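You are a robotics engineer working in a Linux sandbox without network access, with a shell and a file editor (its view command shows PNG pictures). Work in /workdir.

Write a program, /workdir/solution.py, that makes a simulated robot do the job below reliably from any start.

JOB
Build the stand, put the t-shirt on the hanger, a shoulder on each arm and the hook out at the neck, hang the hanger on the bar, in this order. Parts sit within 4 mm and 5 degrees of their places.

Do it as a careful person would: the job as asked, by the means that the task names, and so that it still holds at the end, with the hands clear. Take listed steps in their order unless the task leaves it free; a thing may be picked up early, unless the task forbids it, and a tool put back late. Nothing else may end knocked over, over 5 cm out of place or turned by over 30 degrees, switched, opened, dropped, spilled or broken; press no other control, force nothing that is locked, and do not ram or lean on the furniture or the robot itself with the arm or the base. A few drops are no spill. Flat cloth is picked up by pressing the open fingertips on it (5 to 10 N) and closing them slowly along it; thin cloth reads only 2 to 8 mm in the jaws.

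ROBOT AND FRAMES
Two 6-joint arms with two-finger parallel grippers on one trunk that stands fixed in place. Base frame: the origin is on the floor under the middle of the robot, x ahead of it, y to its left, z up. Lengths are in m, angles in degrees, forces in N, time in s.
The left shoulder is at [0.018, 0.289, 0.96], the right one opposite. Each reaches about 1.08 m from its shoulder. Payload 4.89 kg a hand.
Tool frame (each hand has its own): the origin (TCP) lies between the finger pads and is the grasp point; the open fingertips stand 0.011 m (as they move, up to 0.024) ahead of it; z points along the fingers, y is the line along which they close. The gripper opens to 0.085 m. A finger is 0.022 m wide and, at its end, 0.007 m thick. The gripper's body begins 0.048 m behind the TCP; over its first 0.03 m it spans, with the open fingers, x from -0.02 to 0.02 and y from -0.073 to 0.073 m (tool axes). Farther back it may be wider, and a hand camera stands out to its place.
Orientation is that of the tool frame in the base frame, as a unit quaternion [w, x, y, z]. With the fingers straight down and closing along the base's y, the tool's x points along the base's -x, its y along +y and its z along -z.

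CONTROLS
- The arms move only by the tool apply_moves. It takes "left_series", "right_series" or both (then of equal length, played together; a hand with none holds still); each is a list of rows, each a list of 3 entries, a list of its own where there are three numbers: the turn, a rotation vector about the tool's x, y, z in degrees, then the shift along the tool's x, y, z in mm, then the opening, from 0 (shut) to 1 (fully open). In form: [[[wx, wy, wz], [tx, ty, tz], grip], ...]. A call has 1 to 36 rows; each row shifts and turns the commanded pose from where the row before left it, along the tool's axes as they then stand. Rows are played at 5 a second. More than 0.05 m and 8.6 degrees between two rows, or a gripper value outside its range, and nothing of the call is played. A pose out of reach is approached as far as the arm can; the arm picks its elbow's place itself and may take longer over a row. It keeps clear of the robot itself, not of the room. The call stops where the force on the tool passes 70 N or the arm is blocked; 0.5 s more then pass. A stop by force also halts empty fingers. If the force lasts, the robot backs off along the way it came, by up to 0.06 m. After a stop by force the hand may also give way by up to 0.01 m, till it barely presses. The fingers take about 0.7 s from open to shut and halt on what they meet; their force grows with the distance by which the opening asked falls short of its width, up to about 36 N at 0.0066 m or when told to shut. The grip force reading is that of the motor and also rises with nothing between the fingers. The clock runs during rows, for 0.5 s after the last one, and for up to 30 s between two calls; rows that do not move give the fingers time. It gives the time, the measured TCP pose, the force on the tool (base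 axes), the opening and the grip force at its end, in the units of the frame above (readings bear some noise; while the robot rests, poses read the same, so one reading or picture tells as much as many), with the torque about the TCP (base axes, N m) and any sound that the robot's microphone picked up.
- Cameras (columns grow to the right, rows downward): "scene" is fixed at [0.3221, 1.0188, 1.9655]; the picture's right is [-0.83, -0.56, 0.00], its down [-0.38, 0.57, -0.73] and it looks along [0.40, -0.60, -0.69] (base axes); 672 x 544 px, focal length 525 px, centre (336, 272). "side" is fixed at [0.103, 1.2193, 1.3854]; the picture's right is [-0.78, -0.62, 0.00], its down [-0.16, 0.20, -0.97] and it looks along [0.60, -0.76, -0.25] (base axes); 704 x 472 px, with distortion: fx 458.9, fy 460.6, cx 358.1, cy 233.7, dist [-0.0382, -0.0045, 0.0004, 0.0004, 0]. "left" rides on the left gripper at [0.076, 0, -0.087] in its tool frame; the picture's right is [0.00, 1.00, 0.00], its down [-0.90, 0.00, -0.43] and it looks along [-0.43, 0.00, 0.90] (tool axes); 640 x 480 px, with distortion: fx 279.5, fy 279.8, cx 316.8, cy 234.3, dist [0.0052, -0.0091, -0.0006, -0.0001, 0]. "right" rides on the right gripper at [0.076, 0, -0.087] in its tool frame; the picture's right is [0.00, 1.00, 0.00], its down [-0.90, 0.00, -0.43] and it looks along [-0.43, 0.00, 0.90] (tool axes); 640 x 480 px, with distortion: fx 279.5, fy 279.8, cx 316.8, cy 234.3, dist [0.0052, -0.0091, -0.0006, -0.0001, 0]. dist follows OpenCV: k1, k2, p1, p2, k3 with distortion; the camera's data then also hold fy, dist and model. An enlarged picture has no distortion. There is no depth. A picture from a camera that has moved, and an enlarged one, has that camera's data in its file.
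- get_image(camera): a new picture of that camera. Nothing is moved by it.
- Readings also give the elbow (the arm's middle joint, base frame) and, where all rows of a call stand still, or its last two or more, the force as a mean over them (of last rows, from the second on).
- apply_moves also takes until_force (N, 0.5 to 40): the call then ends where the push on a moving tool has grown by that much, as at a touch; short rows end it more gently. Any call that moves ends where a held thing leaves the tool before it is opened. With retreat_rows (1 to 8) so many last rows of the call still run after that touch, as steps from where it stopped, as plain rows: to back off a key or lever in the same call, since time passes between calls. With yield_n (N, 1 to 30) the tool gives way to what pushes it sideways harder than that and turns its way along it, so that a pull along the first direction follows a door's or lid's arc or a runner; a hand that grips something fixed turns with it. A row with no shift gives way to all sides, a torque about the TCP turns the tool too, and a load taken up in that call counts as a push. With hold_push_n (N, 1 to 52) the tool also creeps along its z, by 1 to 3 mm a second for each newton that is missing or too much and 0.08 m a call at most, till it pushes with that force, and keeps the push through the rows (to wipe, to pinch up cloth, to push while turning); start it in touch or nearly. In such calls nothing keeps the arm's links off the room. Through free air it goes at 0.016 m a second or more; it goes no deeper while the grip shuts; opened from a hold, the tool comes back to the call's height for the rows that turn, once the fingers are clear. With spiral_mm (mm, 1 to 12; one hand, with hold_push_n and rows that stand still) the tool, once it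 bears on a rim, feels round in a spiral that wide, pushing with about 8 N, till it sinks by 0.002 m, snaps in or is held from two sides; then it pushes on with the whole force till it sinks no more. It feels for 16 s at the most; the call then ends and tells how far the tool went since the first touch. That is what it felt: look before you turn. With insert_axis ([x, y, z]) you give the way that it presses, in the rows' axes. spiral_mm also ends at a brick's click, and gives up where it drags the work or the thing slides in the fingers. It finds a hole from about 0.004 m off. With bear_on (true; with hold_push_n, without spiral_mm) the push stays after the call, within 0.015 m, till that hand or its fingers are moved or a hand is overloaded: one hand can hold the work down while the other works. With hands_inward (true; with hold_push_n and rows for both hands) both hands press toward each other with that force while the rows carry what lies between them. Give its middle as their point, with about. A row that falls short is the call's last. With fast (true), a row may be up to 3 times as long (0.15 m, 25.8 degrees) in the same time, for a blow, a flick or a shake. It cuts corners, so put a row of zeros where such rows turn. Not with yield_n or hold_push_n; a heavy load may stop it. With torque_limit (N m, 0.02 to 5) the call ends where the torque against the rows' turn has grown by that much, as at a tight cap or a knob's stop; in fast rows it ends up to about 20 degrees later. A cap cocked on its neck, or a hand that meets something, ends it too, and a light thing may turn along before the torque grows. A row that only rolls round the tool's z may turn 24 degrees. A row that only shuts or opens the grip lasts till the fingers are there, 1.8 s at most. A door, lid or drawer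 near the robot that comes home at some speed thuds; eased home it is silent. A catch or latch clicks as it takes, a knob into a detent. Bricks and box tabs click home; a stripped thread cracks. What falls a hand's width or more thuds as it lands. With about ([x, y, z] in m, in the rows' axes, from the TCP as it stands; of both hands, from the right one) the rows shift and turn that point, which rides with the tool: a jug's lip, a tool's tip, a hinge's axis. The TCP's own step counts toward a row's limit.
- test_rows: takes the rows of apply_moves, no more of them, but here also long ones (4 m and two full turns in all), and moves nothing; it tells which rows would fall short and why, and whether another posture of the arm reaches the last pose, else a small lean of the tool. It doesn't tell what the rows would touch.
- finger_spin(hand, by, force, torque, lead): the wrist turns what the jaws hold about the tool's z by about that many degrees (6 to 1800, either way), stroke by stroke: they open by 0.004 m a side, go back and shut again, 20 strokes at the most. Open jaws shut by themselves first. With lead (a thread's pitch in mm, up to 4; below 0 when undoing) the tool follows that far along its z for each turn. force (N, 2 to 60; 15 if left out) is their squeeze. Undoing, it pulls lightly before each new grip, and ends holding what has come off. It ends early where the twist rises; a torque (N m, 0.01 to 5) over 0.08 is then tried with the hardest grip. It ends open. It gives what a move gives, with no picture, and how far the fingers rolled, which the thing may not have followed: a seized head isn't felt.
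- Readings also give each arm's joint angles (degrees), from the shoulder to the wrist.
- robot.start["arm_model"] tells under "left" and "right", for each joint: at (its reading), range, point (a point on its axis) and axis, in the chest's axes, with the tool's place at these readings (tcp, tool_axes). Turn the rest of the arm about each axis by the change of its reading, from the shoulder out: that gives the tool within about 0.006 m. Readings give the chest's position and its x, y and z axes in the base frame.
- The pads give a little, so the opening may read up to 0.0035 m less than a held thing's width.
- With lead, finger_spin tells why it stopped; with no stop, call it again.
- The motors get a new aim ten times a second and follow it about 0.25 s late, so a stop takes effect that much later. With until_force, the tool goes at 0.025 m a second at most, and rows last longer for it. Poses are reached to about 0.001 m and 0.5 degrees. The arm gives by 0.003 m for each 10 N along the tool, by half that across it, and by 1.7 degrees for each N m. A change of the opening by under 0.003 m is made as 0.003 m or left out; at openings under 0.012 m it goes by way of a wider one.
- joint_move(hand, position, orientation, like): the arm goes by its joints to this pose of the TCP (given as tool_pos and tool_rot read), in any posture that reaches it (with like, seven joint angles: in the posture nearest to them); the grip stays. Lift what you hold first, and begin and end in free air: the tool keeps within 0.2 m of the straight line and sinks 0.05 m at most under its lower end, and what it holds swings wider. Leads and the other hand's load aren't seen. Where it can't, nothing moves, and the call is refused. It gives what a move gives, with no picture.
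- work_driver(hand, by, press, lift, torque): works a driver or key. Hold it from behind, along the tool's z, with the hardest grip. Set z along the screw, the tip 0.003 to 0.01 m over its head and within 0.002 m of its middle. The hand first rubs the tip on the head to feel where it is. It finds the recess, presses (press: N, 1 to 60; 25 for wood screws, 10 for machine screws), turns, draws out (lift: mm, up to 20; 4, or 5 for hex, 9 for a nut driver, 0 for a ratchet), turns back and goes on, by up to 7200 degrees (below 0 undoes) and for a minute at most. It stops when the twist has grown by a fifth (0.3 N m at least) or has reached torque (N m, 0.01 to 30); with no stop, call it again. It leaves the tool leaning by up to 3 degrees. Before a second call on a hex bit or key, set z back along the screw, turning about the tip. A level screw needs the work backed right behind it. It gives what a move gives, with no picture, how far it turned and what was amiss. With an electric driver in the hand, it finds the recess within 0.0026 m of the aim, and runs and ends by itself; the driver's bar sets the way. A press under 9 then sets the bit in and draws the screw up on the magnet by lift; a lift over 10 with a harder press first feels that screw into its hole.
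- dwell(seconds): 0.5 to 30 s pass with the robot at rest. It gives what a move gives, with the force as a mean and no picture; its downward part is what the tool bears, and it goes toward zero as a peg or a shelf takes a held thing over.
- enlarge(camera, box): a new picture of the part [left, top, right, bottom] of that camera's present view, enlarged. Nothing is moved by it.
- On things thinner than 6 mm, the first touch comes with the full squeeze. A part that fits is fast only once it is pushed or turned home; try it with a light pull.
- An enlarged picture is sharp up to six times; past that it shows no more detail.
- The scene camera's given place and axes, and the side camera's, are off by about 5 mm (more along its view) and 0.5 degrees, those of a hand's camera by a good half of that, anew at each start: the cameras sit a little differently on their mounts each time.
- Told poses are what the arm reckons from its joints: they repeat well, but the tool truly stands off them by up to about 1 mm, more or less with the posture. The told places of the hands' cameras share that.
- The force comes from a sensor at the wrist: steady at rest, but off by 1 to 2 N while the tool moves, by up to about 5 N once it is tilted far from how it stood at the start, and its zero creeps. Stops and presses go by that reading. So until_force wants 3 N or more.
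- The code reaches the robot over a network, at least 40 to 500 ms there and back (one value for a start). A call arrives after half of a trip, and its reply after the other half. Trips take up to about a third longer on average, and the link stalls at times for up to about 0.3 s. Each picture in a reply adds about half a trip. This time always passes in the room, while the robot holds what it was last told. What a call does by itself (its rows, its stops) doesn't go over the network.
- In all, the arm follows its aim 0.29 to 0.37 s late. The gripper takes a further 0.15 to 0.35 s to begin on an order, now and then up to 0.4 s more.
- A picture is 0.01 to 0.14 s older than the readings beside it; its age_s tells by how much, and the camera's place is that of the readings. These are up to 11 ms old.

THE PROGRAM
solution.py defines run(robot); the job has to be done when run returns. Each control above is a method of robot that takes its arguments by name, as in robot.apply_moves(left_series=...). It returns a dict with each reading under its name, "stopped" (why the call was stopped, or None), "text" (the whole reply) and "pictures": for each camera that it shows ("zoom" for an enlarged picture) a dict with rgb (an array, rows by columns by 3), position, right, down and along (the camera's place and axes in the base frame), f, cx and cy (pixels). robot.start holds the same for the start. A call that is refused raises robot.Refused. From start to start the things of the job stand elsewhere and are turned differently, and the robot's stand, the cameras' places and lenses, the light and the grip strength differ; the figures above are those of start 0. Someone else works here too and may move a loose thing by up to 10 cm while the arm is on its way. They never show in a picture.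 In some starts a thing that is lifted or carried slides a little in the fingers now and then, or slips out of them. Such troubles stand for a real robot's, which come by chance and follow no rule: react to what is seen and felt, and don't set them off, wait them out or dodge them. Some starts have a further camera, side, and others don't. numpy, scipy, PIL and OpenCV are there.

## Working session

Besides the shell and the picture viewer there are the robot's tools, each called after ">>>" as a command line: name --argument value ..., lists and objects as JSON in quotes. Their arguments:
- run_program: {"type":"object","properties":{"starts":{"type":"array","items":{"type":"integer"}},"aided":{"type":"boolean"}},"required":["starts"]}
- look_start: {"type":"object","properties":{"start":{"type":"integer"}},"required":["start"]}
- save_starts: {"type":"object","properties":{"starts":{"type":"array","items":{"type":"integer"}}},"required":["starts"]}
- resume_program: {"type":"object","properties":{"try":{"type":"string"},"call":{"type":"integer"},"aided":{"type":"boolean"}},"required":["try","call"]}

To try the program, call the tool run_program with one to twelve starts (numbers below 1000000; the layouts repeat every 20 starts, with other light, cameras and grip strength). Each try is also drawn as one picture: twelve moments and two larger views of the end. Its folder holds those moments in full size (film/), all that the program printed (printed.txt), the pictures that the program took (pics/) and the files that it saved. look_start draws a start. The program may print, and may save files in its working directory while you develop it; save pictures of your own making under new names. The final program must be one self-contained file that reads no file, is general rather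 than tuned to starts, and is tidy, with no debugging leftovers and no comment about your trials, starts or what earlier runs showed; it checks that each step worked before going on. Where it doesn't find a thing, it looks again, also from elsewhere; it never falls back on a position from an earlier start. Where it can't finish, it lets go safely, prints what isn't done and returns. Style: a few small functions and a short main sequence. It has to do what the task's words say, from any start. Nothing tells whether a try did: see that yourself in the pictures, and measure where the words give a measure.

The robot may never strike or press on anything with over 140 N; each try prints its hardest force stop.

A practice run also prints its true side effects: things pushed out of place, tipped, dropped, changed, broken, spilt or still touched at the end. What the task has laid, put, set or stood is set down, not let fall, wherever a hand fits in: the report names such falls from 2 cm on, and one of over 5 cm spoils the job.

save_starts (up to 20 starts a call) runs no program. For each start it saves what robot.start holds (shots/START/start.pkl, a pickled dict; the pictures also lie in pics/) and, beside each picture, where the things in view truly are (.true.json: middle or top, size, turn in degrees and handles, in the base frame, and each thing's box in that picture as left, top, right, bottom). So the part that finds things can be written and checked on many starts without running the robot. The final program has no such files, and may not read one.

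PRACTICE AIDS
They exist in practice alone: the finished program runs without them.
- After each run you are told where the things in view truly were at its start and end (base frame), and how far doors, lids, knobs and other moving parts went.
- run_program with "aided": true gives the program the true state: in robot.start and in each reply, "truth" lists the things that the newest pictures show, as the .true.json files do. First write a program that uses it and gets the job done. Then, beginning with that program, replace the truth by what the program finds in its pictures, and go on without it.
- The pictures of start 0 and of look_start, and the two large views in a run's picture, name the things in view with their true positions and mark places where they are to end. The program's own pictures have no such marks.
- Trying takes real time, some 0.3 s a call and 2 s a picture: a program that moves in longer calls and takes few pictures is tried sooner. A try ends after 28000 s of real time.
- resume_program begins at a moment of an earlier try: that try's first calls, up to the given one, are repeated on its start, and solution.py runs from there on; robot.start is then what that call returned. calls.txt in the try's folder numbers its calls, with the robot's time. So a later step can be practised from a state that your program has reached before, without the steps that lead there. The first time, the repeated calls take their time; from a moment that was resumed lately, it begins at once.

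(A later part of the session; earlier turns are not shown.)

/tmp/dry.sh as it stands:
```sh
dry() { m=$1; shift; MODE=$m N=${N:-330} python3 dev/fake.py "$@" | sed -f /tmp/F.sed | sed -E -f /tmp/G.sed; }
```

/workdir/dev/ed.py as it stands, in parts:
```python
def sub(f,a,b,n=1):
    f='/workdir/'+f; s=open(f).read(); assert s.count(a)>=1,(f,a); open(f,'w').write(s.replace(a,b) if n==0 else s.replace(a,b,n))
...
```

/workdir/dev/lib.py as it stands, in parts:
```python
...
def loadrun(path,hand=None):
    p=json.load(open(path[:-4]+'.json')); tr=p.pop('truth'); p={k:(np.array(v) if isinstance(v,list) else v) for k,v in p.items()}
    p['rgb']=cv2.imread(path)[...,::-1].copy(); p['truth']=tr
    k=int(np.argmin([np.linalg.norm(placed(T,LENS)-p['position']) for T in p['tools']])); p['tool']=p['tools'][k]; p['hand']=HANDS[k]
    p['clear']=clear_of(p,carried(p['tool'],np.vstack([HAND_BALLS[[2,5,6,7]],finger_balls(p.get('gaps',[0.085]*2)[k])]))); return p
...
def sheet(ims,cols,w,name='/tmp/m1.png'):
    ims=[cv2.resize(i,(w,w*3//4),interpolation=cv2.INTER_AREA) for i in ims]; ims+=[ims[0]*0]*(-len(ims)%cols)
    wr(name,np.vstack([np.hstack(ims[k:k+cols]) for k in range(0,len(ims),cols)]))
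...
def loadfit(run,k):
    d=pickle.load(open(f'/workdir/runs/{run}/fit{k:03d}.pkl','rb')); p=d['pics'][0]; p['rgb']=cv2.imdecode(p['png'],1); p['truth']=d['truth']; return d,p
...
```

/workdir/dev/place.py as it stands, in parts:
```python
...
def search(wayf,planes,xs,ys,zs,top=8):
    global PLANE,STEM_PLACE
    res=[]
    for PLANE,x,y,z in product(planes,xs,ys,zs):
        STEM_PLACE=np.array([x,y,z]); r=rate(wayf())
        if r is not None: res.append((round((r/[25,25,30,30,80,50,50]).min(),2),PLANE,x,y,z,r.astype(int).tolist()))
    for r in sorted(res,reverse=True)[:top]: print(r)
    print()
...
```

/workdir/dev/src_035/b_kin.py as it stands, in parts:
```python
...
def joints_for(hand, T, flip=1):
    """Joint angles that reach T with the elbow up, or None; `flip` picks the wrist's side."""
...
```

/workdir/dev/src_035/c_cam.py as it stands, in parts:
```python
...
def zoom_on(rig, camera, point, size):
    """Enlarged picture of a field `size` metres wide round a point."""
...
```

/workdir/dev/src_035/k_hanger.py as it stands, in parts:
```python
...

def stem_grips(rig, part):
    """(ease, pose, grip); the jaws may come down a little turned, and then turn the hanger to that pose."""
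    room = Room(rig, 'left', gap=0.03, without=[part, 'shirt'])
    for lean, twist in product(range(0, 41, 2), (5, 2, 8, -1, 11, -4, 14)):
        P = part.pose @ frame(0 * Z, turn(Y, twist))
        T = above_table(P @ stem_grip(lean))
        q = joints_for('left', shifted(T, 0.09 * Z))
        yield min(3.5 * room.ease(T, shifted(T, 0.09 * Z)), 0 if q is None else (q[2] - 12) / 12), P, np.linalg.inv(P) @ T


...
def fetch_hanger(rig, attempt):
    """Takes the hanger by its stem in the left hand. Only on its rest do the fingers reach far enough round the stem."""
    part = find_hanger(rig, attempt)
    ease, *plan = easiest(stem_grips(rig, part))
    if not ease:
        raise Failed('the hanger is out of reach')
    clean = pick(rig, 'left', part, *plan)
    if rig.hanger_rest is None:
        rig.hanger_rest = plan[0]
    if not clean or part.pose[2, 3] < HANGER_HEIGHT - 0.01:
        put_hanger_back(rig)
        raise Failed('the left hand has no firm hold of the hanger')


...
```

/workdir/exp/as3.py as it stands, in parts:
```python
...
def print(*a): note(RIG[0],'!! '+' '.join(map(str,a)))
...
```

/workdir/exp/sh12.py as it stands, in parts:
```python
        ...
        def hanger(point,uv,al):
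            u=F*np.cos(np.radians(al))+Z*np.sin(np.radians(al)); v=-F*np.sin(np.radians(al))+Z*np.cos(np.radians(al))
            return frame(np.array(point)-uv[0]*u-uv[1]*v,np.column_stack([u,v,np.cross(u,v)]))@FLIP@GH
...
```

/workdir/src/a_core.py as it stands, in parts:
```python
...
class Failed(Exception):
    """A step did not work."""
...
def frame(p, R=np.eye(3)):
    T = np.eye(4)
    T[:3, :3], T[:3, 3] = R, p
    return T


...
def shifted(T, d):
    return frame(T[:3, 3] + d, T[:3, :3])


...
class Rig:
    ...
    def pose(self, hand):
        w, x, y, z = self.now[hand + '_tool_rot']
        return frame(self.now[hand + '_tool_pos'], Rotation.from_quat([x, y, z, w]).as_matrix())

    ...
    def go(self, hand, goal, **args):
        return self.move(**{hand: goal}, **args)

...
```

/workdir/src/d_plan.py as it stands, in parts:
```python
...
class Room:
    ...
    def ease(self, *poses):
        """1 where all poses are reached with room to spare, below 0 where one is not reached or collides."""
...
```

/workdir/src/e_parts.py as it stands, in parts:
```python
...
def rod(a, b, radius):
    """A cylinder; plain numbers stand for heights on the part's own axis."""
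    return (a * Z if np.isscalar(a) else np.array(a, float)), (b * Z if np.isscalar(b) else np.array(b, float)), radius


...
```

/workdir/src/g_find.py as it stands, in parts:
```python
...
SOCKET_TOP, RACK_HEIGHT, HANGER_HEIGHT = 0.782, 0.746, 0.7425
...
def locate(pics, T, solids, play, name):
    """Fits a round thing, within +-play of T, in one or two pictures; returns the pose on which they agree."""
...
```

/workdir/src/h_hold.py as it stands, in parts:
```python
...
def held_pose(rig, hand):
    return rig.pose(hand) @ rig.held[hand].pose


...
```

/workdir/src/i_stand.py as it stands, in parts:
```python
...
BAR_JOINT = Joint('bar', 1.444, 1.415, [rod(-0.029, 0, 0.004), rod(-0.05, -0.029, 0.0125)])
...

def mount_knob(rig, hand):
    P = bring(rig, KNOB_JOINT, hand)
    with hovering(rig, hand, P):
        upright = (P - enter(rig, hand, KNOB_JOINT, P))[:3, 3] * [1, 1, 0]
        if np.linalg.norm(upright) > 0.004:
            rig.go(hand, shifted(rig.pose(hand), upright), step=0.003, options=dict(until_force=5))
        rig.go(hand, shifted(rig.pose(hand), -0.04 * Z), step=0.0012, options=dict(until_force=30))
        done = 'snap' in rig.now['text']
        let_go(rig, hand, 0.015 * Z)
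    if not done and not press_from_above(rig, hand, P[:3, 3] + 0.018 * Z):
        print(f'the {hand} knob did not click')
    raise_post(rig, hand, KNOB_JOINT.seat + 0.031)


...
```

```bash
cd /workdir; cut -c11-420 runs/037_start250/log.txt; python3 - <<'E'
exec(open('dev/lib.py').read())
sheet([cv2.imread(f'runs/037_start250/{m}.png')[::-1,::-1,::-1] for m in 'abcd'],2,640)
E
```

```text
t=1306.2] a tcp [ 0.8755 -0.2396  1.4549] F [-2.9  1.1 -1.6] gap 0.0245 [('head', [0.901, -0.239, 1.409], 0), ('knob', [0.886, -0.238, 1.454], 9)]
t=1309.0] b tcp [ 0.8815 -0.2388  1.4549] F [-3.9  0.8 -1.7] gap 0.0245 [('head', [0.906, -0.239, 1.409], 1), ('knob', [0.893, -0.237, 1.454], 9)]
t=1316.1] stopped in row 24 (right hand): the force on the tool changed by as much as was asked; the commanded pose now lies on the row's line, as far along as the tool got
t=1316.1] False
t=1316.1] c tcp [ 0.8749 -0.2378  1.4455] F [-3.4  0.9  3.2] gap 0.0241 [('head', [0.902, -0.241, 1.409], 2), ('knob', [0.886, -0.237, 1.447], 5)]
t=1319.3] d tcp [ 0.8767 -0.2387  1.4884] F [-3.7  0.3 -1.4] gap 0.0241 [('head', [0.89, -0.238, 1.409], 3), ('knob', [0.888, -0.237, 1.49], 5)]
```

View /tmp/m1.png

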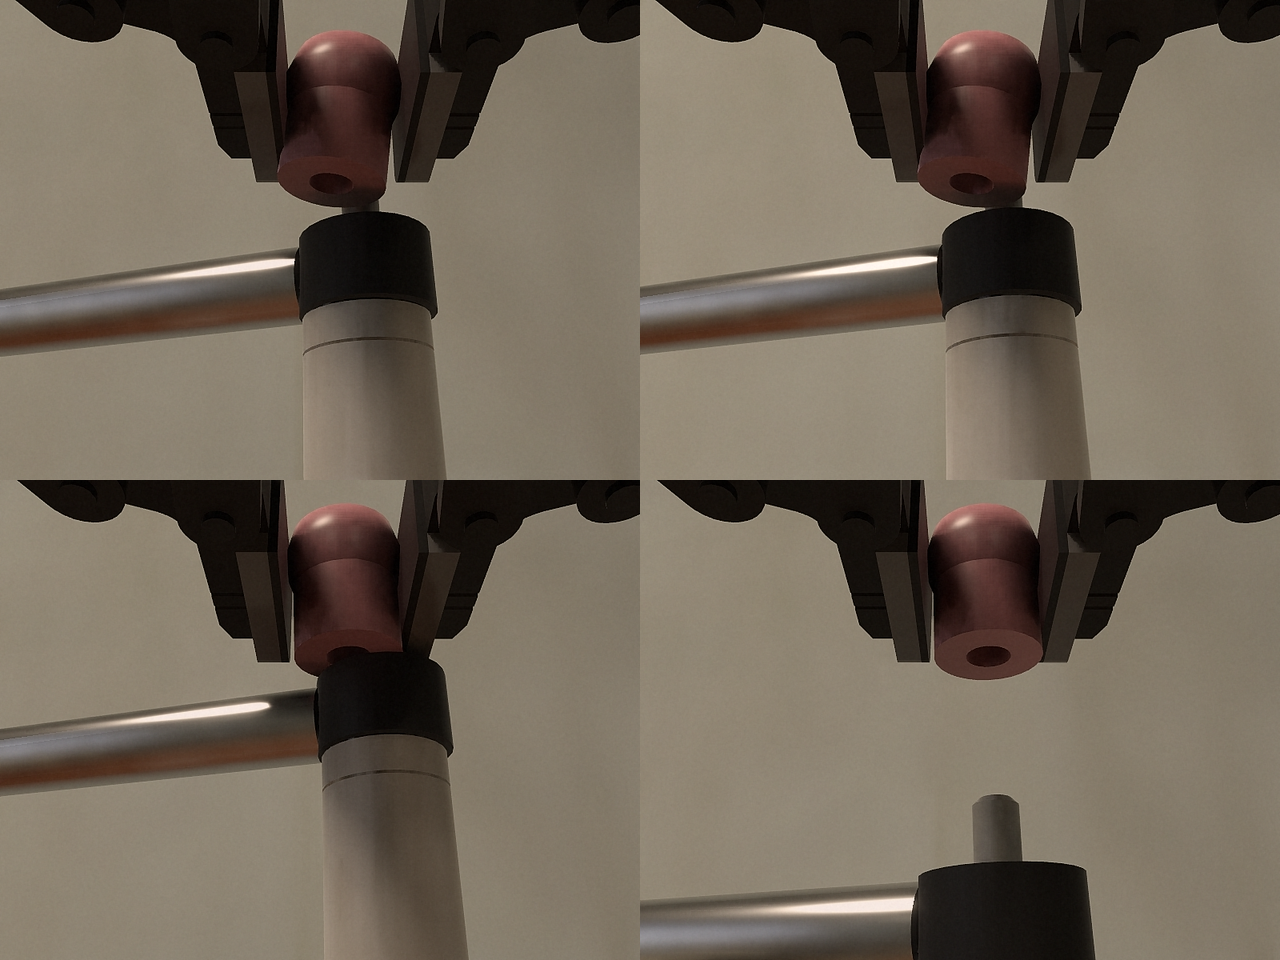

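```bash
cd /workdir; python3 - <<'E'
import glob,re,collections
C=collections.defaultdict(list)
for f in sorted(glob.glob('runs/02[4-9]*/log.txt')+glob.glob('runs/03[0-4]*/log.txt')):
    last=None
    for l in open(f):
        m=re.search(r'\] pick (\w+) (\w+)',l)
        if m: last=m.group(2)
        m=re.search(r'pecks ([-\d.,]+)( dT)?',l)
        if m: C[last+('far' if m.group(2) else '')].append((f[5:8]+'_'+f[14:-8],m.group(1)))
for k,v in C.items(): print(k,len(v),[x for x in v if ',' in x[1]])
E
```

```text
tube 138 [('024_26', '1.8,1.9,1.7,1.6,1.7'), ('024_26', '-0.0,1.2,-0.7,-0.7,1.1'), ('026_39', '0.8,0.7,0.7,0.6,-9.7'), ('030_301', '-4.1,-4.0,-4.4,-3.8,-4.1,-10.4'), ('030_304', '0.7,0.9,-9.9'), ('030_307', '0.9,1.3,-10.4'), ('030_311', '1.3,1.3,1.6,1.2,1.4,-10.0'), ('034_328', '0.7,-9.7'), ('034_328', '0.6,-10.0')]
joiner 65 [('030_311', '2.4,2.4,-11.0'), ('034_331', '1.3,-9.5')]
hook 60 [('024_20', '-2.1,-2.3,-9.8'), ('024_24', '-1.2,-9.0'), ('030_300', '3.1,3.0,2.8,2.9,3.0,2.9,3.0'), ('030_306', '1.0,1.3,-10.1'), ('030_309', '0.5,0.6,0.1,0.3,0.3,0.5,0.3')]
head 57 [('024_24', '-0.1,0.0,-0.2,-0.2,0.0'), ('030_300', '2.3,-9.9'), ('030_302', '2.6,2.2,2.7,2.8,-9.0'), ('034_315', '1.1,-9.2'), ('034_316', '2.3,-10.2'), ('034_319', '4.2,4.2,4.1,4.2,4.2,4.2,4.1'), ('034_328', '2.7,-8.7'), ('034_331', '1.7,-10.4')]
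bar 26 [('025_24', '-0.2,-10.0'), ('026_44', '-0.4,-9.3'), ('030_310', '-1.9,-9.4')]
barfar 26 [('024_20', '2.5,2.4,2.2,2.3,1.4'), ('024_24', '2.1,1.9,1.8,2.1,2.1'), ('026_40', '2.3,3.2,1.7,-7.7'), ('026_44', '1.0,1.7,1.8,1.5,1.2,1.8,1.9'), ('034_317', '3.0,-5.1'), ('034_328', '1.9,-4.8')]
knob 48 [('030_303', '3.9,4.0,4.1,3.9,4.1,3.7,3.8'), ('030_307', '1.8,1.6,1.6,-5.3'), ('030_309', '3.4,3.3,3.4,3.2,3.6,3.2,3.4'), ('034_325', '1.4,1.5,1.6,1.4,1.3,1.5,1.4'), ('034_325', '2.3,2.3,2.5,2.5,2.0,2.2,1.9'), ('034_331', '1.1,-6.0')]
```

```bash
cd /workdir; python3 - <<'E'
exec(open('dev/ed.py').read()); K='src/k_hanger.py'
sub(S,'''def mount_knob(rig, hand):
''','''def on_pin(rig, hand):
    """Whether the held knob has the post's head right under it."""
    spot = np.r_[held_pose(rig, hand)[:2, 3], BAR_JOINT.seat]
    shape = [rod(0.012, 0, 0.0135), rod(-0.025, 0, 0.0125)]
    head = locate([zoom_on(rig, hand, spot, 0.12)], frame(spot), shape, [0.025, 0.025, 0.002], f'head of the {hand} post')
    return np.linalg.norm((head[:3, 3] - spot)[:2]) < 0.008


def mount_knob(rig, hand):
''')
sub(S,"""        done = 'snap' in rig.now['text']
        let_go""","""        done = 'snap' in rig.now['text']
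        if not done and not on_pin(rig, hand):
            rig.go(hand, shifted(rig.pose(hand), 0.045 * Z), step=0.01)
            raise Failed('the knob went past its pin')
        let_go""")
sub(K,"""        q = joints_for('left', shifted(T, 0.09 * Z))
        yield min(3.5 * room.ease(T, shifted(T, 0.09 * Z)), 0 if q is None else (q[2] - 12) / 12), P, np.linalg.inv(P) @ T
""","""        G = np.linalg.inv(P) @ T
        q = joints_for('left', shifted(rig.hanger_rest @ G if fallen(part) else T, 0.09 * Z))
        yield min(3.5 * room.ease(T, shifted(T, 0.09 * Z)), 0 if q is None else (q[2] - 12) / 12), P, G
""")
sub(K,"def stem_grips(",'''def fallen(hanger):
    return hanger.pose[2, 3] < HANGER_HEIGHT - 0.01


def stem_grips(''')
sub(K,"if not clean or part.pose[2, 3] < HANGER_HEIGHT - 0.01:","if not clean or fallen(part):")
exec(open('dev/lib.py').read())
d,_=loadfit('035_start250',133); H=d['held']['right'][1]; cal,_=loadfit('035_start250',2); mount=(cal['T']-cal['R'])[:3,3]@cal['T'][:3,:3]
for m in 'abcd':
    p=loadrun(f'runs/037_start250/{m}.png'); p['position']=p['position']+p['tool'][:3,:3]@mount
    spot=np.r_[(p['tool']@H)[:2,3],BAR_JOINT.seat]
    print(m,spot,locate([p],frame(spot),[rod(0.012, 0, 0.0135), rod(-0.025, 0, 0.0125)],[0.025,0.025,0.002],'h')[:3,3]-spot)
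E
./build.sh exp/dev.py exp/as3.py exp/full1.py; . /tmp/dry.sh; (N=520 dry full 0 1 2 3 4 5 6 7 8 9 > /tmp/a.txt & N=520 dry full 10 11 12 13 14 15 16 17 18 19 > /tmp/b.txt; wait); cat /tmp/a.txt /tmp/b.txt | cut -c1-560
```

```text
a [ 0.8884 -0.2363  1.415 ] [ 0.013  -0.0021 -0.    ]
b [ 0.8944 -0.2355  1.415 ] [ 0.0142 -0.0028  0.0006]
c [ 0.8884 -0.2346  1.415 ] [ 0.015  -0.0061  0.    ]
0 ok 945.0 calls 356 cpu 6 etch_hanger> Q CLOSE 0.006 left trunk 4; CLOSE -0.003 right trunk 16; S T CLOSE 0.005 right trunk 0; U X C s <hang_up> at 0.00 15 <true_up> the job is done

1 ok 966.9 calls 365 cpu 7 fetch_hanger> Q CLOSE -0.002 left trunk 4; CLOSE -0.004 right trunk 17; S T CLOSE -0.0 right trunk 0; U X C s <hang_up> at 0.00 5 <true_up> the job is done

2 ok 959.8 calls 364 cpu 7 build_stand> .. s <hang_up> at 0.00 5 <true_up> the job is done

3 ok 926.4 calls 356 cpu 7 build_stand> .. s <hang_up> at 0.00 5 <true_up> the job is done

4 ok 963.1 calls 373 cpu 6 uild_stand> .. s <hang_up> at 0.00 15 <true_up> the job is done

5 ok 934.6 calls 362 cpu 7  <build_stand> .. s <hang_up> at 0.00 5 <true_up> the job is done

6 ok 940.8 calls 362 cpu 6 build_stand> .. s <hang_up> at 0.00 5 <true_up> the job is done

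7 ok 965.7 calls 363 cpu 6 build_stand> .. s <hang_up> at 0.00 5 <true_up> the job is done

8 ok 955.4 calls 364 cpu 7  <build_stand> .. s <hang_up> at 0.00 5 <true_up> the job is done

9 ok 932.8 calls 362 cpu 6 build_stand> .. s <hang_up> at 0.00 5 <true_up> the job is done

10 ok 935.5 calls 361 cpu 6 uild_stand> .. s <hang_up> at -0.00 5 <true_up> the job is done

11 ok 927.3 calls 355 cpu 6  <build_stand> .. s <hang_up> at 0.00 5 <true_up> the job is done

12 ok 937.3 calls 361 cpu 6 build_stand> .. s <hang_up> at 0.00 5 <true_up> the job is done

13 ok 945.8 calls 362 cpu 8 build_stand> .. s <hang_up> at 0.00 5 <true_up> the job is done

14 ok 944.6 calls 356 cpu 6 e> P L F Q S T U X C s CLOSE 0.009 right things 0; <hang_up> at 0.00 25 <true_up> the job is done

15 ok 946.5 calls 363 cpu 6  <build_stand> .. s <hang_up> at 0.00 5 <true_up> the job is done

16 ok 932.5 calls 355 cpu 6 <build_stand> .. s <hang_up> at -0.00 5 <true_up> the job is done

17 ok 947.7 calls 363 cpu 6  <build_stand> .. s <hang_up> at 0.00 5 <true_up> the job is done

18 ok 915.8 calls 360 cpu 6  <build_stand> .. s <hang_up> at 0.00 5 <true_up> the job is done

19 ok 963.2 calls 362 cpu 9 build_stand> .. s <hang_up> at 0.00 5 <true_up> the job is done
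Traceback (most recent call last):
  File "<stdin>", line 36, in <module>
  File "/workdir/src/g_find.py", line 188, in locate
    raise Failed(f'the {name} is not seen where it should be')
Failed: the h is not seen where it should be
```

```bash
cd /workdir && wc -l src/*.py && cat src/i_stand.py
```

```text
  194 src/a_core.py
   65 src/b_kin.py
   77 src/c_cam.py
  136 src/d_plan.py
   76 src/e_parts.py
  244 src/f_see.py
  189 src/g_find.py
  190 src/h_hold.py
  412 src/i_stand.py
  157 src/j_shirt.py
  320 src/k_hanger.py
 2060 total


# ---------------------------------------------------------------- building the stand

class Joint:
    """Where a part goes on a post: the heights of the mouth that it enters and of its seat, and the mouth's shape."""

    def __init__(self, kind, mouth, seat, shape):
        self.kind, self.mouth, self.seat, self.shape = kind, mouth, seat, shape


TUBE_END = [rod(-0.04, 0, 0.008)]
JOINTS = [Joint('tube', SOCKET_TOP, 0.732, [rod(0, 0.0001, 0.00845), rod(-0.03, 0, 0.0143)]),
          Joint('joiner', 1.067, 1.032, TUBE_END),
          Joint('tube', 1.108, 1.073, [rod(0, 0.0001, 0.00845), rod(-0.04, 0, 0.0125)]),
          Joint('hook', 1.408, 1.108, TUBE_END),
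          Joint('head', 1.408, 1.372, TUBE_END)]
BAR_JOINT = Joint('bar', 1.444, 1.415, [rod(-0.029, 0, 0.004), rod(-0.05, -0.029, 0.0125)])
KNOB_JOINT = Joint('knob', 1.444, 1.431, [rod(-0.013, 0, 0.004), rod(-0.029, -0.013, 0.0135), rod(-0.013, -0.029, 0.0135)])
HOVER, BAR_HEIGHT = 0.035, 1.424
GIVE = 0.0005  # how far a level hand gives for each N
BAR_GIVE = 0.008  # how far the bar's far eye gives in the grip for each N m
SPRING_BACK = 0.015  # how far the posts bend at the top before their joints give
PECKS = [0 * X] + [0.002 * heading(a) for a in (0, 180, 60, 240, 120, 300)]


def on_post(rig, hand, height):
    return np.r_[rig.sockets[hand][:2], height]


def seatings(rig, hand, joint, G):
    """(ease, pose at the mouth) of the ways in which a hand can seat a part that it holds by grip G."""
    room = Room(rig, hand, gap=0.045, load=NOTHING, beside=NOTHING, without=[hand, 'bar'])
    mouth = on_post(rig, hand, joint.mouth)
    if joint.kind in ROUND:
        yaws = [outward(hand, mouth) - SIDE[hand] * yaw for yaw in (0, -12, 12, -25, 25, -40, 40)]
    else:
        yaws = [yaw_of(rig.sockets[hand] - rig.sockets[OTHER[hand]])]
    for yaw in yaws:
        P = frame(mouth - (0.2 * heading(yaw) if joint is BAR_JOINT else 0), turn(Z, yaw))
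        if (ease := room.ease(shifted(P @ G, 0.025 * Z), shifted(P @ G, (joint.seat - joint.mouth) * Z))) > 0:
            yield ease, P


def easiest(ways):
    """The first of (ease, ...) tuples with room to spare, else the easiest; (0,) if there is none."""
    return choose(iter_chain(ways, [(0.0,)]), lambda way: way[0] + 1e-9, '')


def passing(rig, giver, joint, G):
    taker = OTHER[giver]
    wanted = (G2 for G2 in side_grips(joint.kind, taker) if easiest(seatings(rig, taker, joint, G2))[0] > 0.3)
    return easiest(meetings(rig, giver, joint.kind, G, wanted))


def plans(rig, joint, server):
    """(ease, hand, part, part pose, grip) of the ways to get a part into the server's hand."""
    for hand in (server, OTHER[server]):
        onward = {}
        for part in sorted((p for p in rig.loose if p.kind == joint.kind), key=lambda p: -p.middle[1] * (1 if p.kind == 'tube' else SIDE[hand])):
            for ease, P, G in pickups(rig, part, hand):
                key = G.round(3).tobytes()
                if key not in onward:
                    onward[key] = (easiest(seatings(rig, hand, joint, G)) if hand == server else passing(rig, hand, joint, G))[0]
                yield min(ease, onward[key] + 0.01 * ease), hand, part, P, G


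def fetch(rig, joint, server):
    """Picks up a part for the joint, after a fresh look at it; returns the hand that has it. One that lies badly is moved first."""
    seen, last = [], []
    for attempt in range(11):
        ease, *plan = easiest(plans(rig, joint, server))
        unseen = [part for part in rig.loose if part.kind == joint.kind and part not in seen]
        if not ease and not unseen:
            pics = survey(rig, attempt)
            if attempt > 1 and joint.kind in FIGURES:
                rig.loose += distinct([part for pic in pics for part in hemmed_in(rig, ground_of(pic), joint.kind)[:1]], 0.06)
            continue
        hand, part = plan[:2] if ease else (HANDS[int(unseen[0].middle[1] < 0)], unseen[0])
        park(rig, OTHER[hand])
        if not ease or part not in last or np.linalg.norm(part.middle - looked) > 0.025:
            looked, last = part.middle, inspect(rig, hand, part)
            seen += last
        elif pick(rig, *plan) and part.score != ROUGH:
            return hand
        else:
            set_down(rig, hand)
    raise Failed(f'no {joint.kind} is to be had')


def bring(rig, joint, server):
    """Gets a part into the server's hand, held so that it can be seated; returns its pose at the mouth."""
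    for _ in range(5):
        hand = next((h for h in HANDS if holds(rig, h)), None) or fetch(rig, joint, server)
        G = np.linalg.inv(rig.held[hand].pose)
        ease, *poses = easiest(seatings(rig, hand, joint, G))
        if hand == server and ease:
            return poses[0]
        ease, *poses = passing(rig, hand, joint, G) if hand != server else (0,)
        if ease:
            hand_over(rig, hand, *poses)
        else:
            set_down(rig, hand)
    raise Failed(f'the {server} hand gets no good hold of the {joint.kind}')


def views_of(rig, hand, point, count):
    """Pictures of a point from different sides: by this hand's camera if it shows the point, and by the other hand's."""
    other, own = OTHER[hand], camera_at(rig, hand, rig.pose(hand))
    pics = [zoom_on(rig, hand, point, 0.15)] if in_view(own, point - 0.025 * Z) and in_view(own, point + 0.025 * Z) else []

    def likeness(way):
        return max([0.62] + [tool(point, *way)[:3, 2] @ unit(point - pic['position']) for pic in pics])

    while len(pics) < count:
        leans = (82, 102) if rig.held[hand].kind in ('head', 'knob') else (65, 80, 102, 52)  # from above, a finger hides these two
        ways = sorted(product(varied(rig, 60, 70, 50, 40, 30, 20, 10) * SIDE[hand], leans), key=likeness)
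        views = [(distance, *way, SIDE[other] * roll, off)
                 for way in ways if likeness(way) < 0.9 for distance, roll, off in product((0.3, 0.4), (0, 45, 90), (25, 12))]
        pics.append(look_at(rig, other, point, 0.17, views))
    return pics


def compare(rig, hand, post, joint, end, views=2):
    """The poses of a post's mouth and of the held part's end above it. Both come from the same pictures, whose errors cancel."""
    mouth, lean = on_post(rig, post, joint.mouth), 0.015 + 0.045 * (joint.mouth - SOCKET_TOP)
    pics = views_of(rig, hand, (mouth + end[:3, 3]) / 2, views)
    return (locate(pics, frame(mouth), joint.shape, [lean, lean, 0.004], f'top of the {post} post')[:3, 3],
            locate(pics, end, ENDS[joint.kind], [0.03 if joint is BAR_JOINT else 0.014, 0.014, 0.012], joint.kind))


def forward(T):
    return heading(yaw_of(T[:3, 2]))


@contextmanager
def hovering(rig, hand, P):
    """Brings the held part from the front to just above the pose P, and draws the hand back afterwards."""
    T = shifted(P, HOVER * Z) @ np.linalg.inv(rig.held[hand].pose)
    park(rig, OTHER[hand])
    travel(rig, hand, shifted(T, -0.07 * forward(T)))
    try:
        if not holds(rig, hand) or rig.go(hand, T, step=0.02):
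            raise Failed('the part slipped')
        yield
    finally:
        rig.go(hand, shifted(rig.pose(hand), -0.07 * forward(T)), step=0.025)


def feel_in(place, depth=0.01, force=4):
    """Pecks round a mouth till the part goes in. `place` moves it by an offset from there and returns its height."""
    for spot in PECKS:
        place(spot + 0.004 * Z, step=0.01)
        if place(spot - depth * Z, step=0.0012, options=dict(until_force=force)) < -0.62 * depth:
            return spot
        place(spot + 0.004 * Z, step=0.01)
    place(HOVER * Z, step=0.01)
    raise Failed('the part does not go in')


def placer(rig, hand, P):
    G = np.linalg.inv(rig.held[hand].pose)

    def place(offset, **how):
        rig.go(hand, shifted(P, offset) @ G, **how)
        return (rig.pose(hand) @ np.linalg.inv(G))[2, 3] - P[2, 3]

    return place


def slide_home(rig, hand, place, way):
    """Lowers a part along `way` till it bears on its seat, and opens the jaws."""
    for force in (6, 14):
        place(way + 0.006 * Z, step=0.004, options=dict(until_force=force))
        above = place(way - 0.012 * Z, step=0.0012, options=dict(until_force=force)) - way[2]
        if above < 0.005 or not holds(rig, hand):
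            break
    if holds(rig, hand) and not -0.01 < above < 0.02:
        place(HOVER * Z, step=0.01)
        raise Failed(f'the {rig.held[hand].kind} finds no seat')
    let_go(rig, hand)


def press_from_above(rig, hand, top):
    """Presses on a knob with the side of the shut fingers, harder each time; tells whether it snapped home."""
    T = tool(top + 0.011 * Z, yaw_of(rig.pose(hand)[:3, 2]), 90)
    rig.go(hand, shifted(T, 0.015 * Z - 0.07 * T[:3, 2]), rest=2, grips={hand: 0})
    rig.go(hand, shifted(T, 0.015 * Z))
    for force in (40, 55):
        down = shifted(T, -(0.005 + force * GIVE) * Z)
        rig.go(hand, [down] * 4 + [shifted(T, 0.015 * Z)], step=0.003)
        if done := 'snap' in rig.now['text']:
            break
    rig.go(hand, [shifted(T, 0.02 * Z), shifted(T, 0.02 * Z - 0.07 * T[:3, 2])], step=0.02)
    return done


def enter(rig, hand, joint, P):
    """Lines the hovering part up with its mouth and starts it there; returns its pose at the mouth."""
    for look in range(5):
        mouth, end = compare(rig, hand, hand, joint, held_pose(rig, hand))
        rig.held[hand] = Part(joint.kind, np.linalg.inv(rig.pose(hand)) @ end)
        P = frame(mouth, P[:3, :3])
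        place = placer(rig, hand, P)
        place(HOVER * Z, step=0.02)
        if np.linalg.norm((mouth - end[:3, 3])[:2]) < 0.007 and end[2, 2] > np.cos(np.radians(2 + look / 2)):
            park(rig, OTHER[hand])
            spot = feel_in(place, 0.006 if joint is KNOB_JOINT else 0.01, 9 if joint.mouth == SOCKET_TOP else 4)
            if not holds(rig, hand):
                raise Failed(f'the {joint.kind} slipped')
            return shifted(P, spot)
    raise Failed(f'the {joint.kind} does not line up')


def mount(rig, hand, joint):
    """Puts one part on a post."""
    P = bring(rig, joint, hand)
    with hovering(rig, hand, P):
        P = enter(rig, hand, joint, P)
        if joint.mouth == SOCKET_TOP:
            rig.sockets[hand] = np.r_[P[:2, 3], SOCKET_TOP]
        way = on_post(rig, hand, P[2, 3] + joint.seat - joint.mouth) - P[:3, 3]
        slide_home(rig, hand, placer(rig, hand, P), way)
        if joint.kind == 'hook':
            rig.fixed[hand, 'hook'] = Part('hook', shifted(P, way)).balls()
    raise_post(rig, hand, max(rig.fixed[hand][-1, 2], joint.seat + max(b[2] for _, b, _ in SOLIDS[joint.kind])))


def on_pin(rig, hand):
    """Whether the held knob has the post's head right under it."""
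    spot = np.r_[held_pose(rig, hand)[:2, 3], BAR_JOINT.seat]
    shape = [rod(0.012, 0, 0.0135), rod(-0.025, 0, 0.0125)]
    head = locate([zoom_on(rig, hand, spot, 0.12)], frame(spot), shape, [0.025, 0.025, 0.002], f'head of the {hand} post')
    return np.linalg.norm((head[:3, 3] - spot)[:2]) < 0.008


def mount_knob(rig, hand):
    P = bring(rig, KNOB_JOINT, hand)
    with hovering(rig, hand, P):
        upright = (P - enter(rig, hand, KNOB_JOINT, P))[:3, 3] * [1, 1, 0]
        if np.linalg.norm(upright) > 0.004:
            rig.go(hand, shifted(rig.pose(hand), upright), step=0.003, options=dict(until_force=5))
        rig.go(hand, shifted(rig.pose(hand), -0.04 * Z), step=0.0012, options=dict(until_force=30))
        done = 'snap' in rig.now['text']
        if not done and not on_pin(rig, hand):
            rig.go(hand, shifted(rig.pose(hand), 0.045 * Z), step=0.01)
            raise Failed('the knob went past its pin')
        let_go(rig, hand, 0.015 * Z)
    if not done and not press_from_above(rig, hand, P[:3, 3] + 0.018 * Z):
        print(f'the {hand} knob did not click')
    raise_post(rig, hand, KNOB_JOINT.seat + 0.031)


def bar_between(left, right, up=Z):
    """The pose of the bar whose eyes are in line with two points, with the left eye's foot on the first."""
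    along = unit(left - right)
    across = unit(np.cross(up, along))
    return frame(left - 0.2 * along, np.column_stack([along, across, np.cross(along, across)]))


def measure_bar(rig):
    """Finds where along it the left hand holds the bar, and how its eyes are rolled."""
    travel(rig, 'left', frame(MEETING_PLACE + 0.15 * Z, turn(Z, 90)) @ np.linalg.inv(rig.held['left'].pose))
    eye = rig.held['left'].pose @ frame([0.2, 0, 0.008])
    eye = rig.pose('left') @ shifted(eye, -eye[1, 3] * Y)
    pic = zoom_on(rig, 'left', eye[:3, 3], 0.11)
    shape, (along, across, _) = [rod(z, -z, 0.0135) for z in (0.008, -0.008)], eye[:3, :3].T
    for play, rolls in ((0.018, (0, 30, -30, 60, -60, 90)), (0.002, (0,))):
        fits = (edge_fit(pic, eye @ frame(0 * X, turn(X, roll)), shape, [play * along, 0.006 * across], [16 * along]) for roll in rolls)
        _, eye = choose(fits, lambda fit: fit[0], 'the bar is not seen in the hand')
    rig.held['left'] = Part('bar', np.linalg.inv(rig.pose('left')) @ eye @ frame([-0.2, 0, -0.008]))


def far_eye_placer(rig, near, far):
    """As `placer`, for the bar's right eye over the pin `far`, while its left eye rides on the other pin at `near`."""
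    G, free = np.linalg.inv(rig.held['left'].pose), rig.torque('left')

    def place(offset, **how):
        left, right = near + min(offset[2] + 0.01, 0) * Z, far + offset
        rig.go('left', bar_between(right + 0.4 * unit(left - right), right) @ G, swing=0.3, **how)
        borne = (free - rig.torque('left')) @ unit(np.cross(left - right, Z))
        return placed(rig.pose('left') @ np.linalg.inv(G), -0.2 * X)[2] - far[2] + max(borne, 0) * BAR_GIVE

    return place


def mount_bar(rig):
    """Puts the bar's left eye on its pin, then the right one, and lowers the bar."""
    P = bring(rig, BAR_JOINT, 'left')
    measure_bar(rig)
    with hovering(rig, 'left', P @ frame(0.004 * Z, turn(Y, 1.2))):
        bar = held_pose(rig, 'left')
        near, left = compare(rig, 'left', 'left', BAR_JOINT, bar @ frame(0.2 * X), 1)
        far, right = compare(rig, 'left', 'right', BAR_JOINT, bar @ frame(-0.2 * X))
        bar = bar_between(left[:3, 3], right[:3, 3], bar[:3, 2] + right[:3, 2])
        far += placed(bar, -0.2 * X) - right[:3, 3]
        rig.held['left'] = Part('bar', np.linalg.inv(rig.pose('left')) @ bar)
        place = placer(rig, 'left', bar_between(near, far + 0.016 * Z))
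        place(HOVER * Z, step=0.02, swing=1.5)
        near = near + feel_in(place) - 0.01 * Z
        try:
            lower = far_eye_placer(rig, near, far)
            slide_home(rig, 'left', lower, feel_in(lower, 0.007) + (BAR_JOINT.seat - BAR_JOINT.mouth) * Z)
        except Failed:
            place(HOVER * Z, step=0.01, swing=1.5)
            raise
    rig.fixed['bar'] = chain(*(on_post(rig, h, BAR_HEIGHT) for h in HANDS), 0.02)


def steer(rig, hand, room, grips, poses):
    """Takes a mounted part at the first pose, by one of the grips, and leads it slowly through the others."""
    G = choose(grips, lambda G: room.ease(*(P @ G for P in poses)), f'the part is out of the {hand} hand\'s reach')
    travel(rig, hand, poses[0] @ G @ frame(-0.07 * Z), 0.5)
    rig.go(hand, poses[0] @ G, step=0.02)
    rig.jaws(hand, 0, 1)
    rig.go(hand, [P @ G for P in poses[1:]], step=0.0025, swing=2, rest=8)


def aim_hook(rig, hand):
    """Looks at a side hook from above and turns it on its post till it points outward. Tells whether it had to."""
    P = frame(on_post(rig, hand, JOINTS[3].seat + 0.001), turn(Z, yaw_of(rig.sockets[hand] - rig.sockets[OTHER[hand]])))
    views = [(distance, yaw * SIDE[hand], lean, 0, 20)
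             for lean, distance, yaw in product((35, 45, 55), (0.26, 0.34), varied(rig, -15, -30, 0, 15, -45))]
    pic = look_at(rig, hand, placed(P, 0.025 * X), 0.15, views)
    score, seen = edge_fit(pic, P @ frame(0 * X, turn(Y, 6)), SOLIDS['hook'] + ENDS['hook'][:1], [0.016 * X, 0.014 * Y], [40 * Z])
    off = wrap(yaw_of(seen[:3, 0]) - yaw_of(P[:3, 0]))
    if score < 0.4:
        raise Failed(f'the {hand} hook is not seen where it should be')
    if turned := abs(off) > 2.2:
        room, grips = Room(rig, hand, gap=0.04, without=[hand, (hand, 'hook')]), [shifted(G, -0.002 * Z) for G in side_grips('hook', hand)]
        steer(rig, hand, room, grips, [frame(seen[:3, 3], P[:3, :3] @ turn(Z, yaw)) for yaw in (off, 0)])
        back_off(rig, hand)
    return turned


def rail(rig):
    """The pose that the bar's middle has on upright posts, with y along the bar."""
    left, right = (on_post(rig, hand, BAR_HEIGHT) for hand in HANDS)
    return frame((left + right) / 2, turn(Z, yaw_of(left - right) - 90))


def measure_rail(rig):
    """The bar's pose, and how far it stands ahead of the sockets, if that is enough to matter."""
    B = rail(rig)
    views = [(distance, yaw, lean, 0, 25) for distance, lean, yaw in product((0.2, 0.26, 0.35), (140, 130, 120), varied(rig, -35, -45, -25, -55))]
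    pic = look_at(rig, 'left', placed(B, 0.09 * Y), 0.28, views)
    score, B = edge_fit(pic, B, [rod(y * Y, (y + 0.035) * Y, 0.008) for y in np.linspace(-0.04, 0.135, 6)], [0.05 * B[:3, 0]], [6 * Z])
    if score < 0.2:
        raise Failed('the bar is not seen where it should be')
    lean = (np.linalg.inv(rail(rig)) @ B)[0, 3]
    return B, lean if abs(lean) > 0.0035 else 0


def hold_upright(rig, B, lean):
    """The posts have play in their joints: takes the bar in the left hand and draws it over the sockets. Returns its pose there."""
    poses = [B @ frame(-x * X) for x in (0, lean + np.sign(lean) * SPRING_BACK, lean)]
    grips = [grip([0, 0.11, 0.0005], yaw, 90, 90) for yaw in (-20, -30, -10)]
    steer(rig, 'left', Room(rig, 'left', gap=0.045, without=['left', 'bar']), grips, poses)
    return poses[-1]


def straighten(rig):
    """Sets leaning posts upright. Tells whether it had to."""
    B, lean = measure_rail(rig)
    if lean:
        hold_upright(rig, B, lean)
        back_off(rig, 'left')
    return bool(lean)


def true_up(rig):
    """Goes over the hooks and the posts till all of them are found right."""
    for _ in range(9):
        doubt = False
        for step, *args in ((aim_hook, 'right'), (aim_hook, 'left'), (straighten,)):
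            try:
                doubt |= step(rig, *args)
            except Failed as trouble:
                print(trouble)
                doubt = True
        if not doubt:
            break
    for hand in HANDS:
        park(rig, hand)
    if doubt:
        raise Failed('the posts or the hooks are not true')


def persist(rig, step, *args):
    """Tries a step up to six times. After a failure it looks over the table anew; a part in hand is taken anew only after three."""
    def once(rig, attempt):
        in_hand = [hand for hand in HANDS if holds(rig, hand)]
        if attempt and (not in_hand or attempt == 2):
            survey(rig, attempt)
        if in_hand and attempt == 3:
            set_down(rig, in_hand[0])
        step(rig, *args)

    retry(rig, once, 6)


def build_stand(rig):
    for hand in HANDS:
        calibrate(rig, hand)
    retry(rig, survey, 3)
    for joint, hand in product(JOINTS, HANDS):
        persist(rig, mount, hand, joint)
    persist(rig, mount_bar)
    for hand in HANDS:
        persist(rig, mount_knob, hand)
    with suppress(Failed):
        true_up(rig)
```

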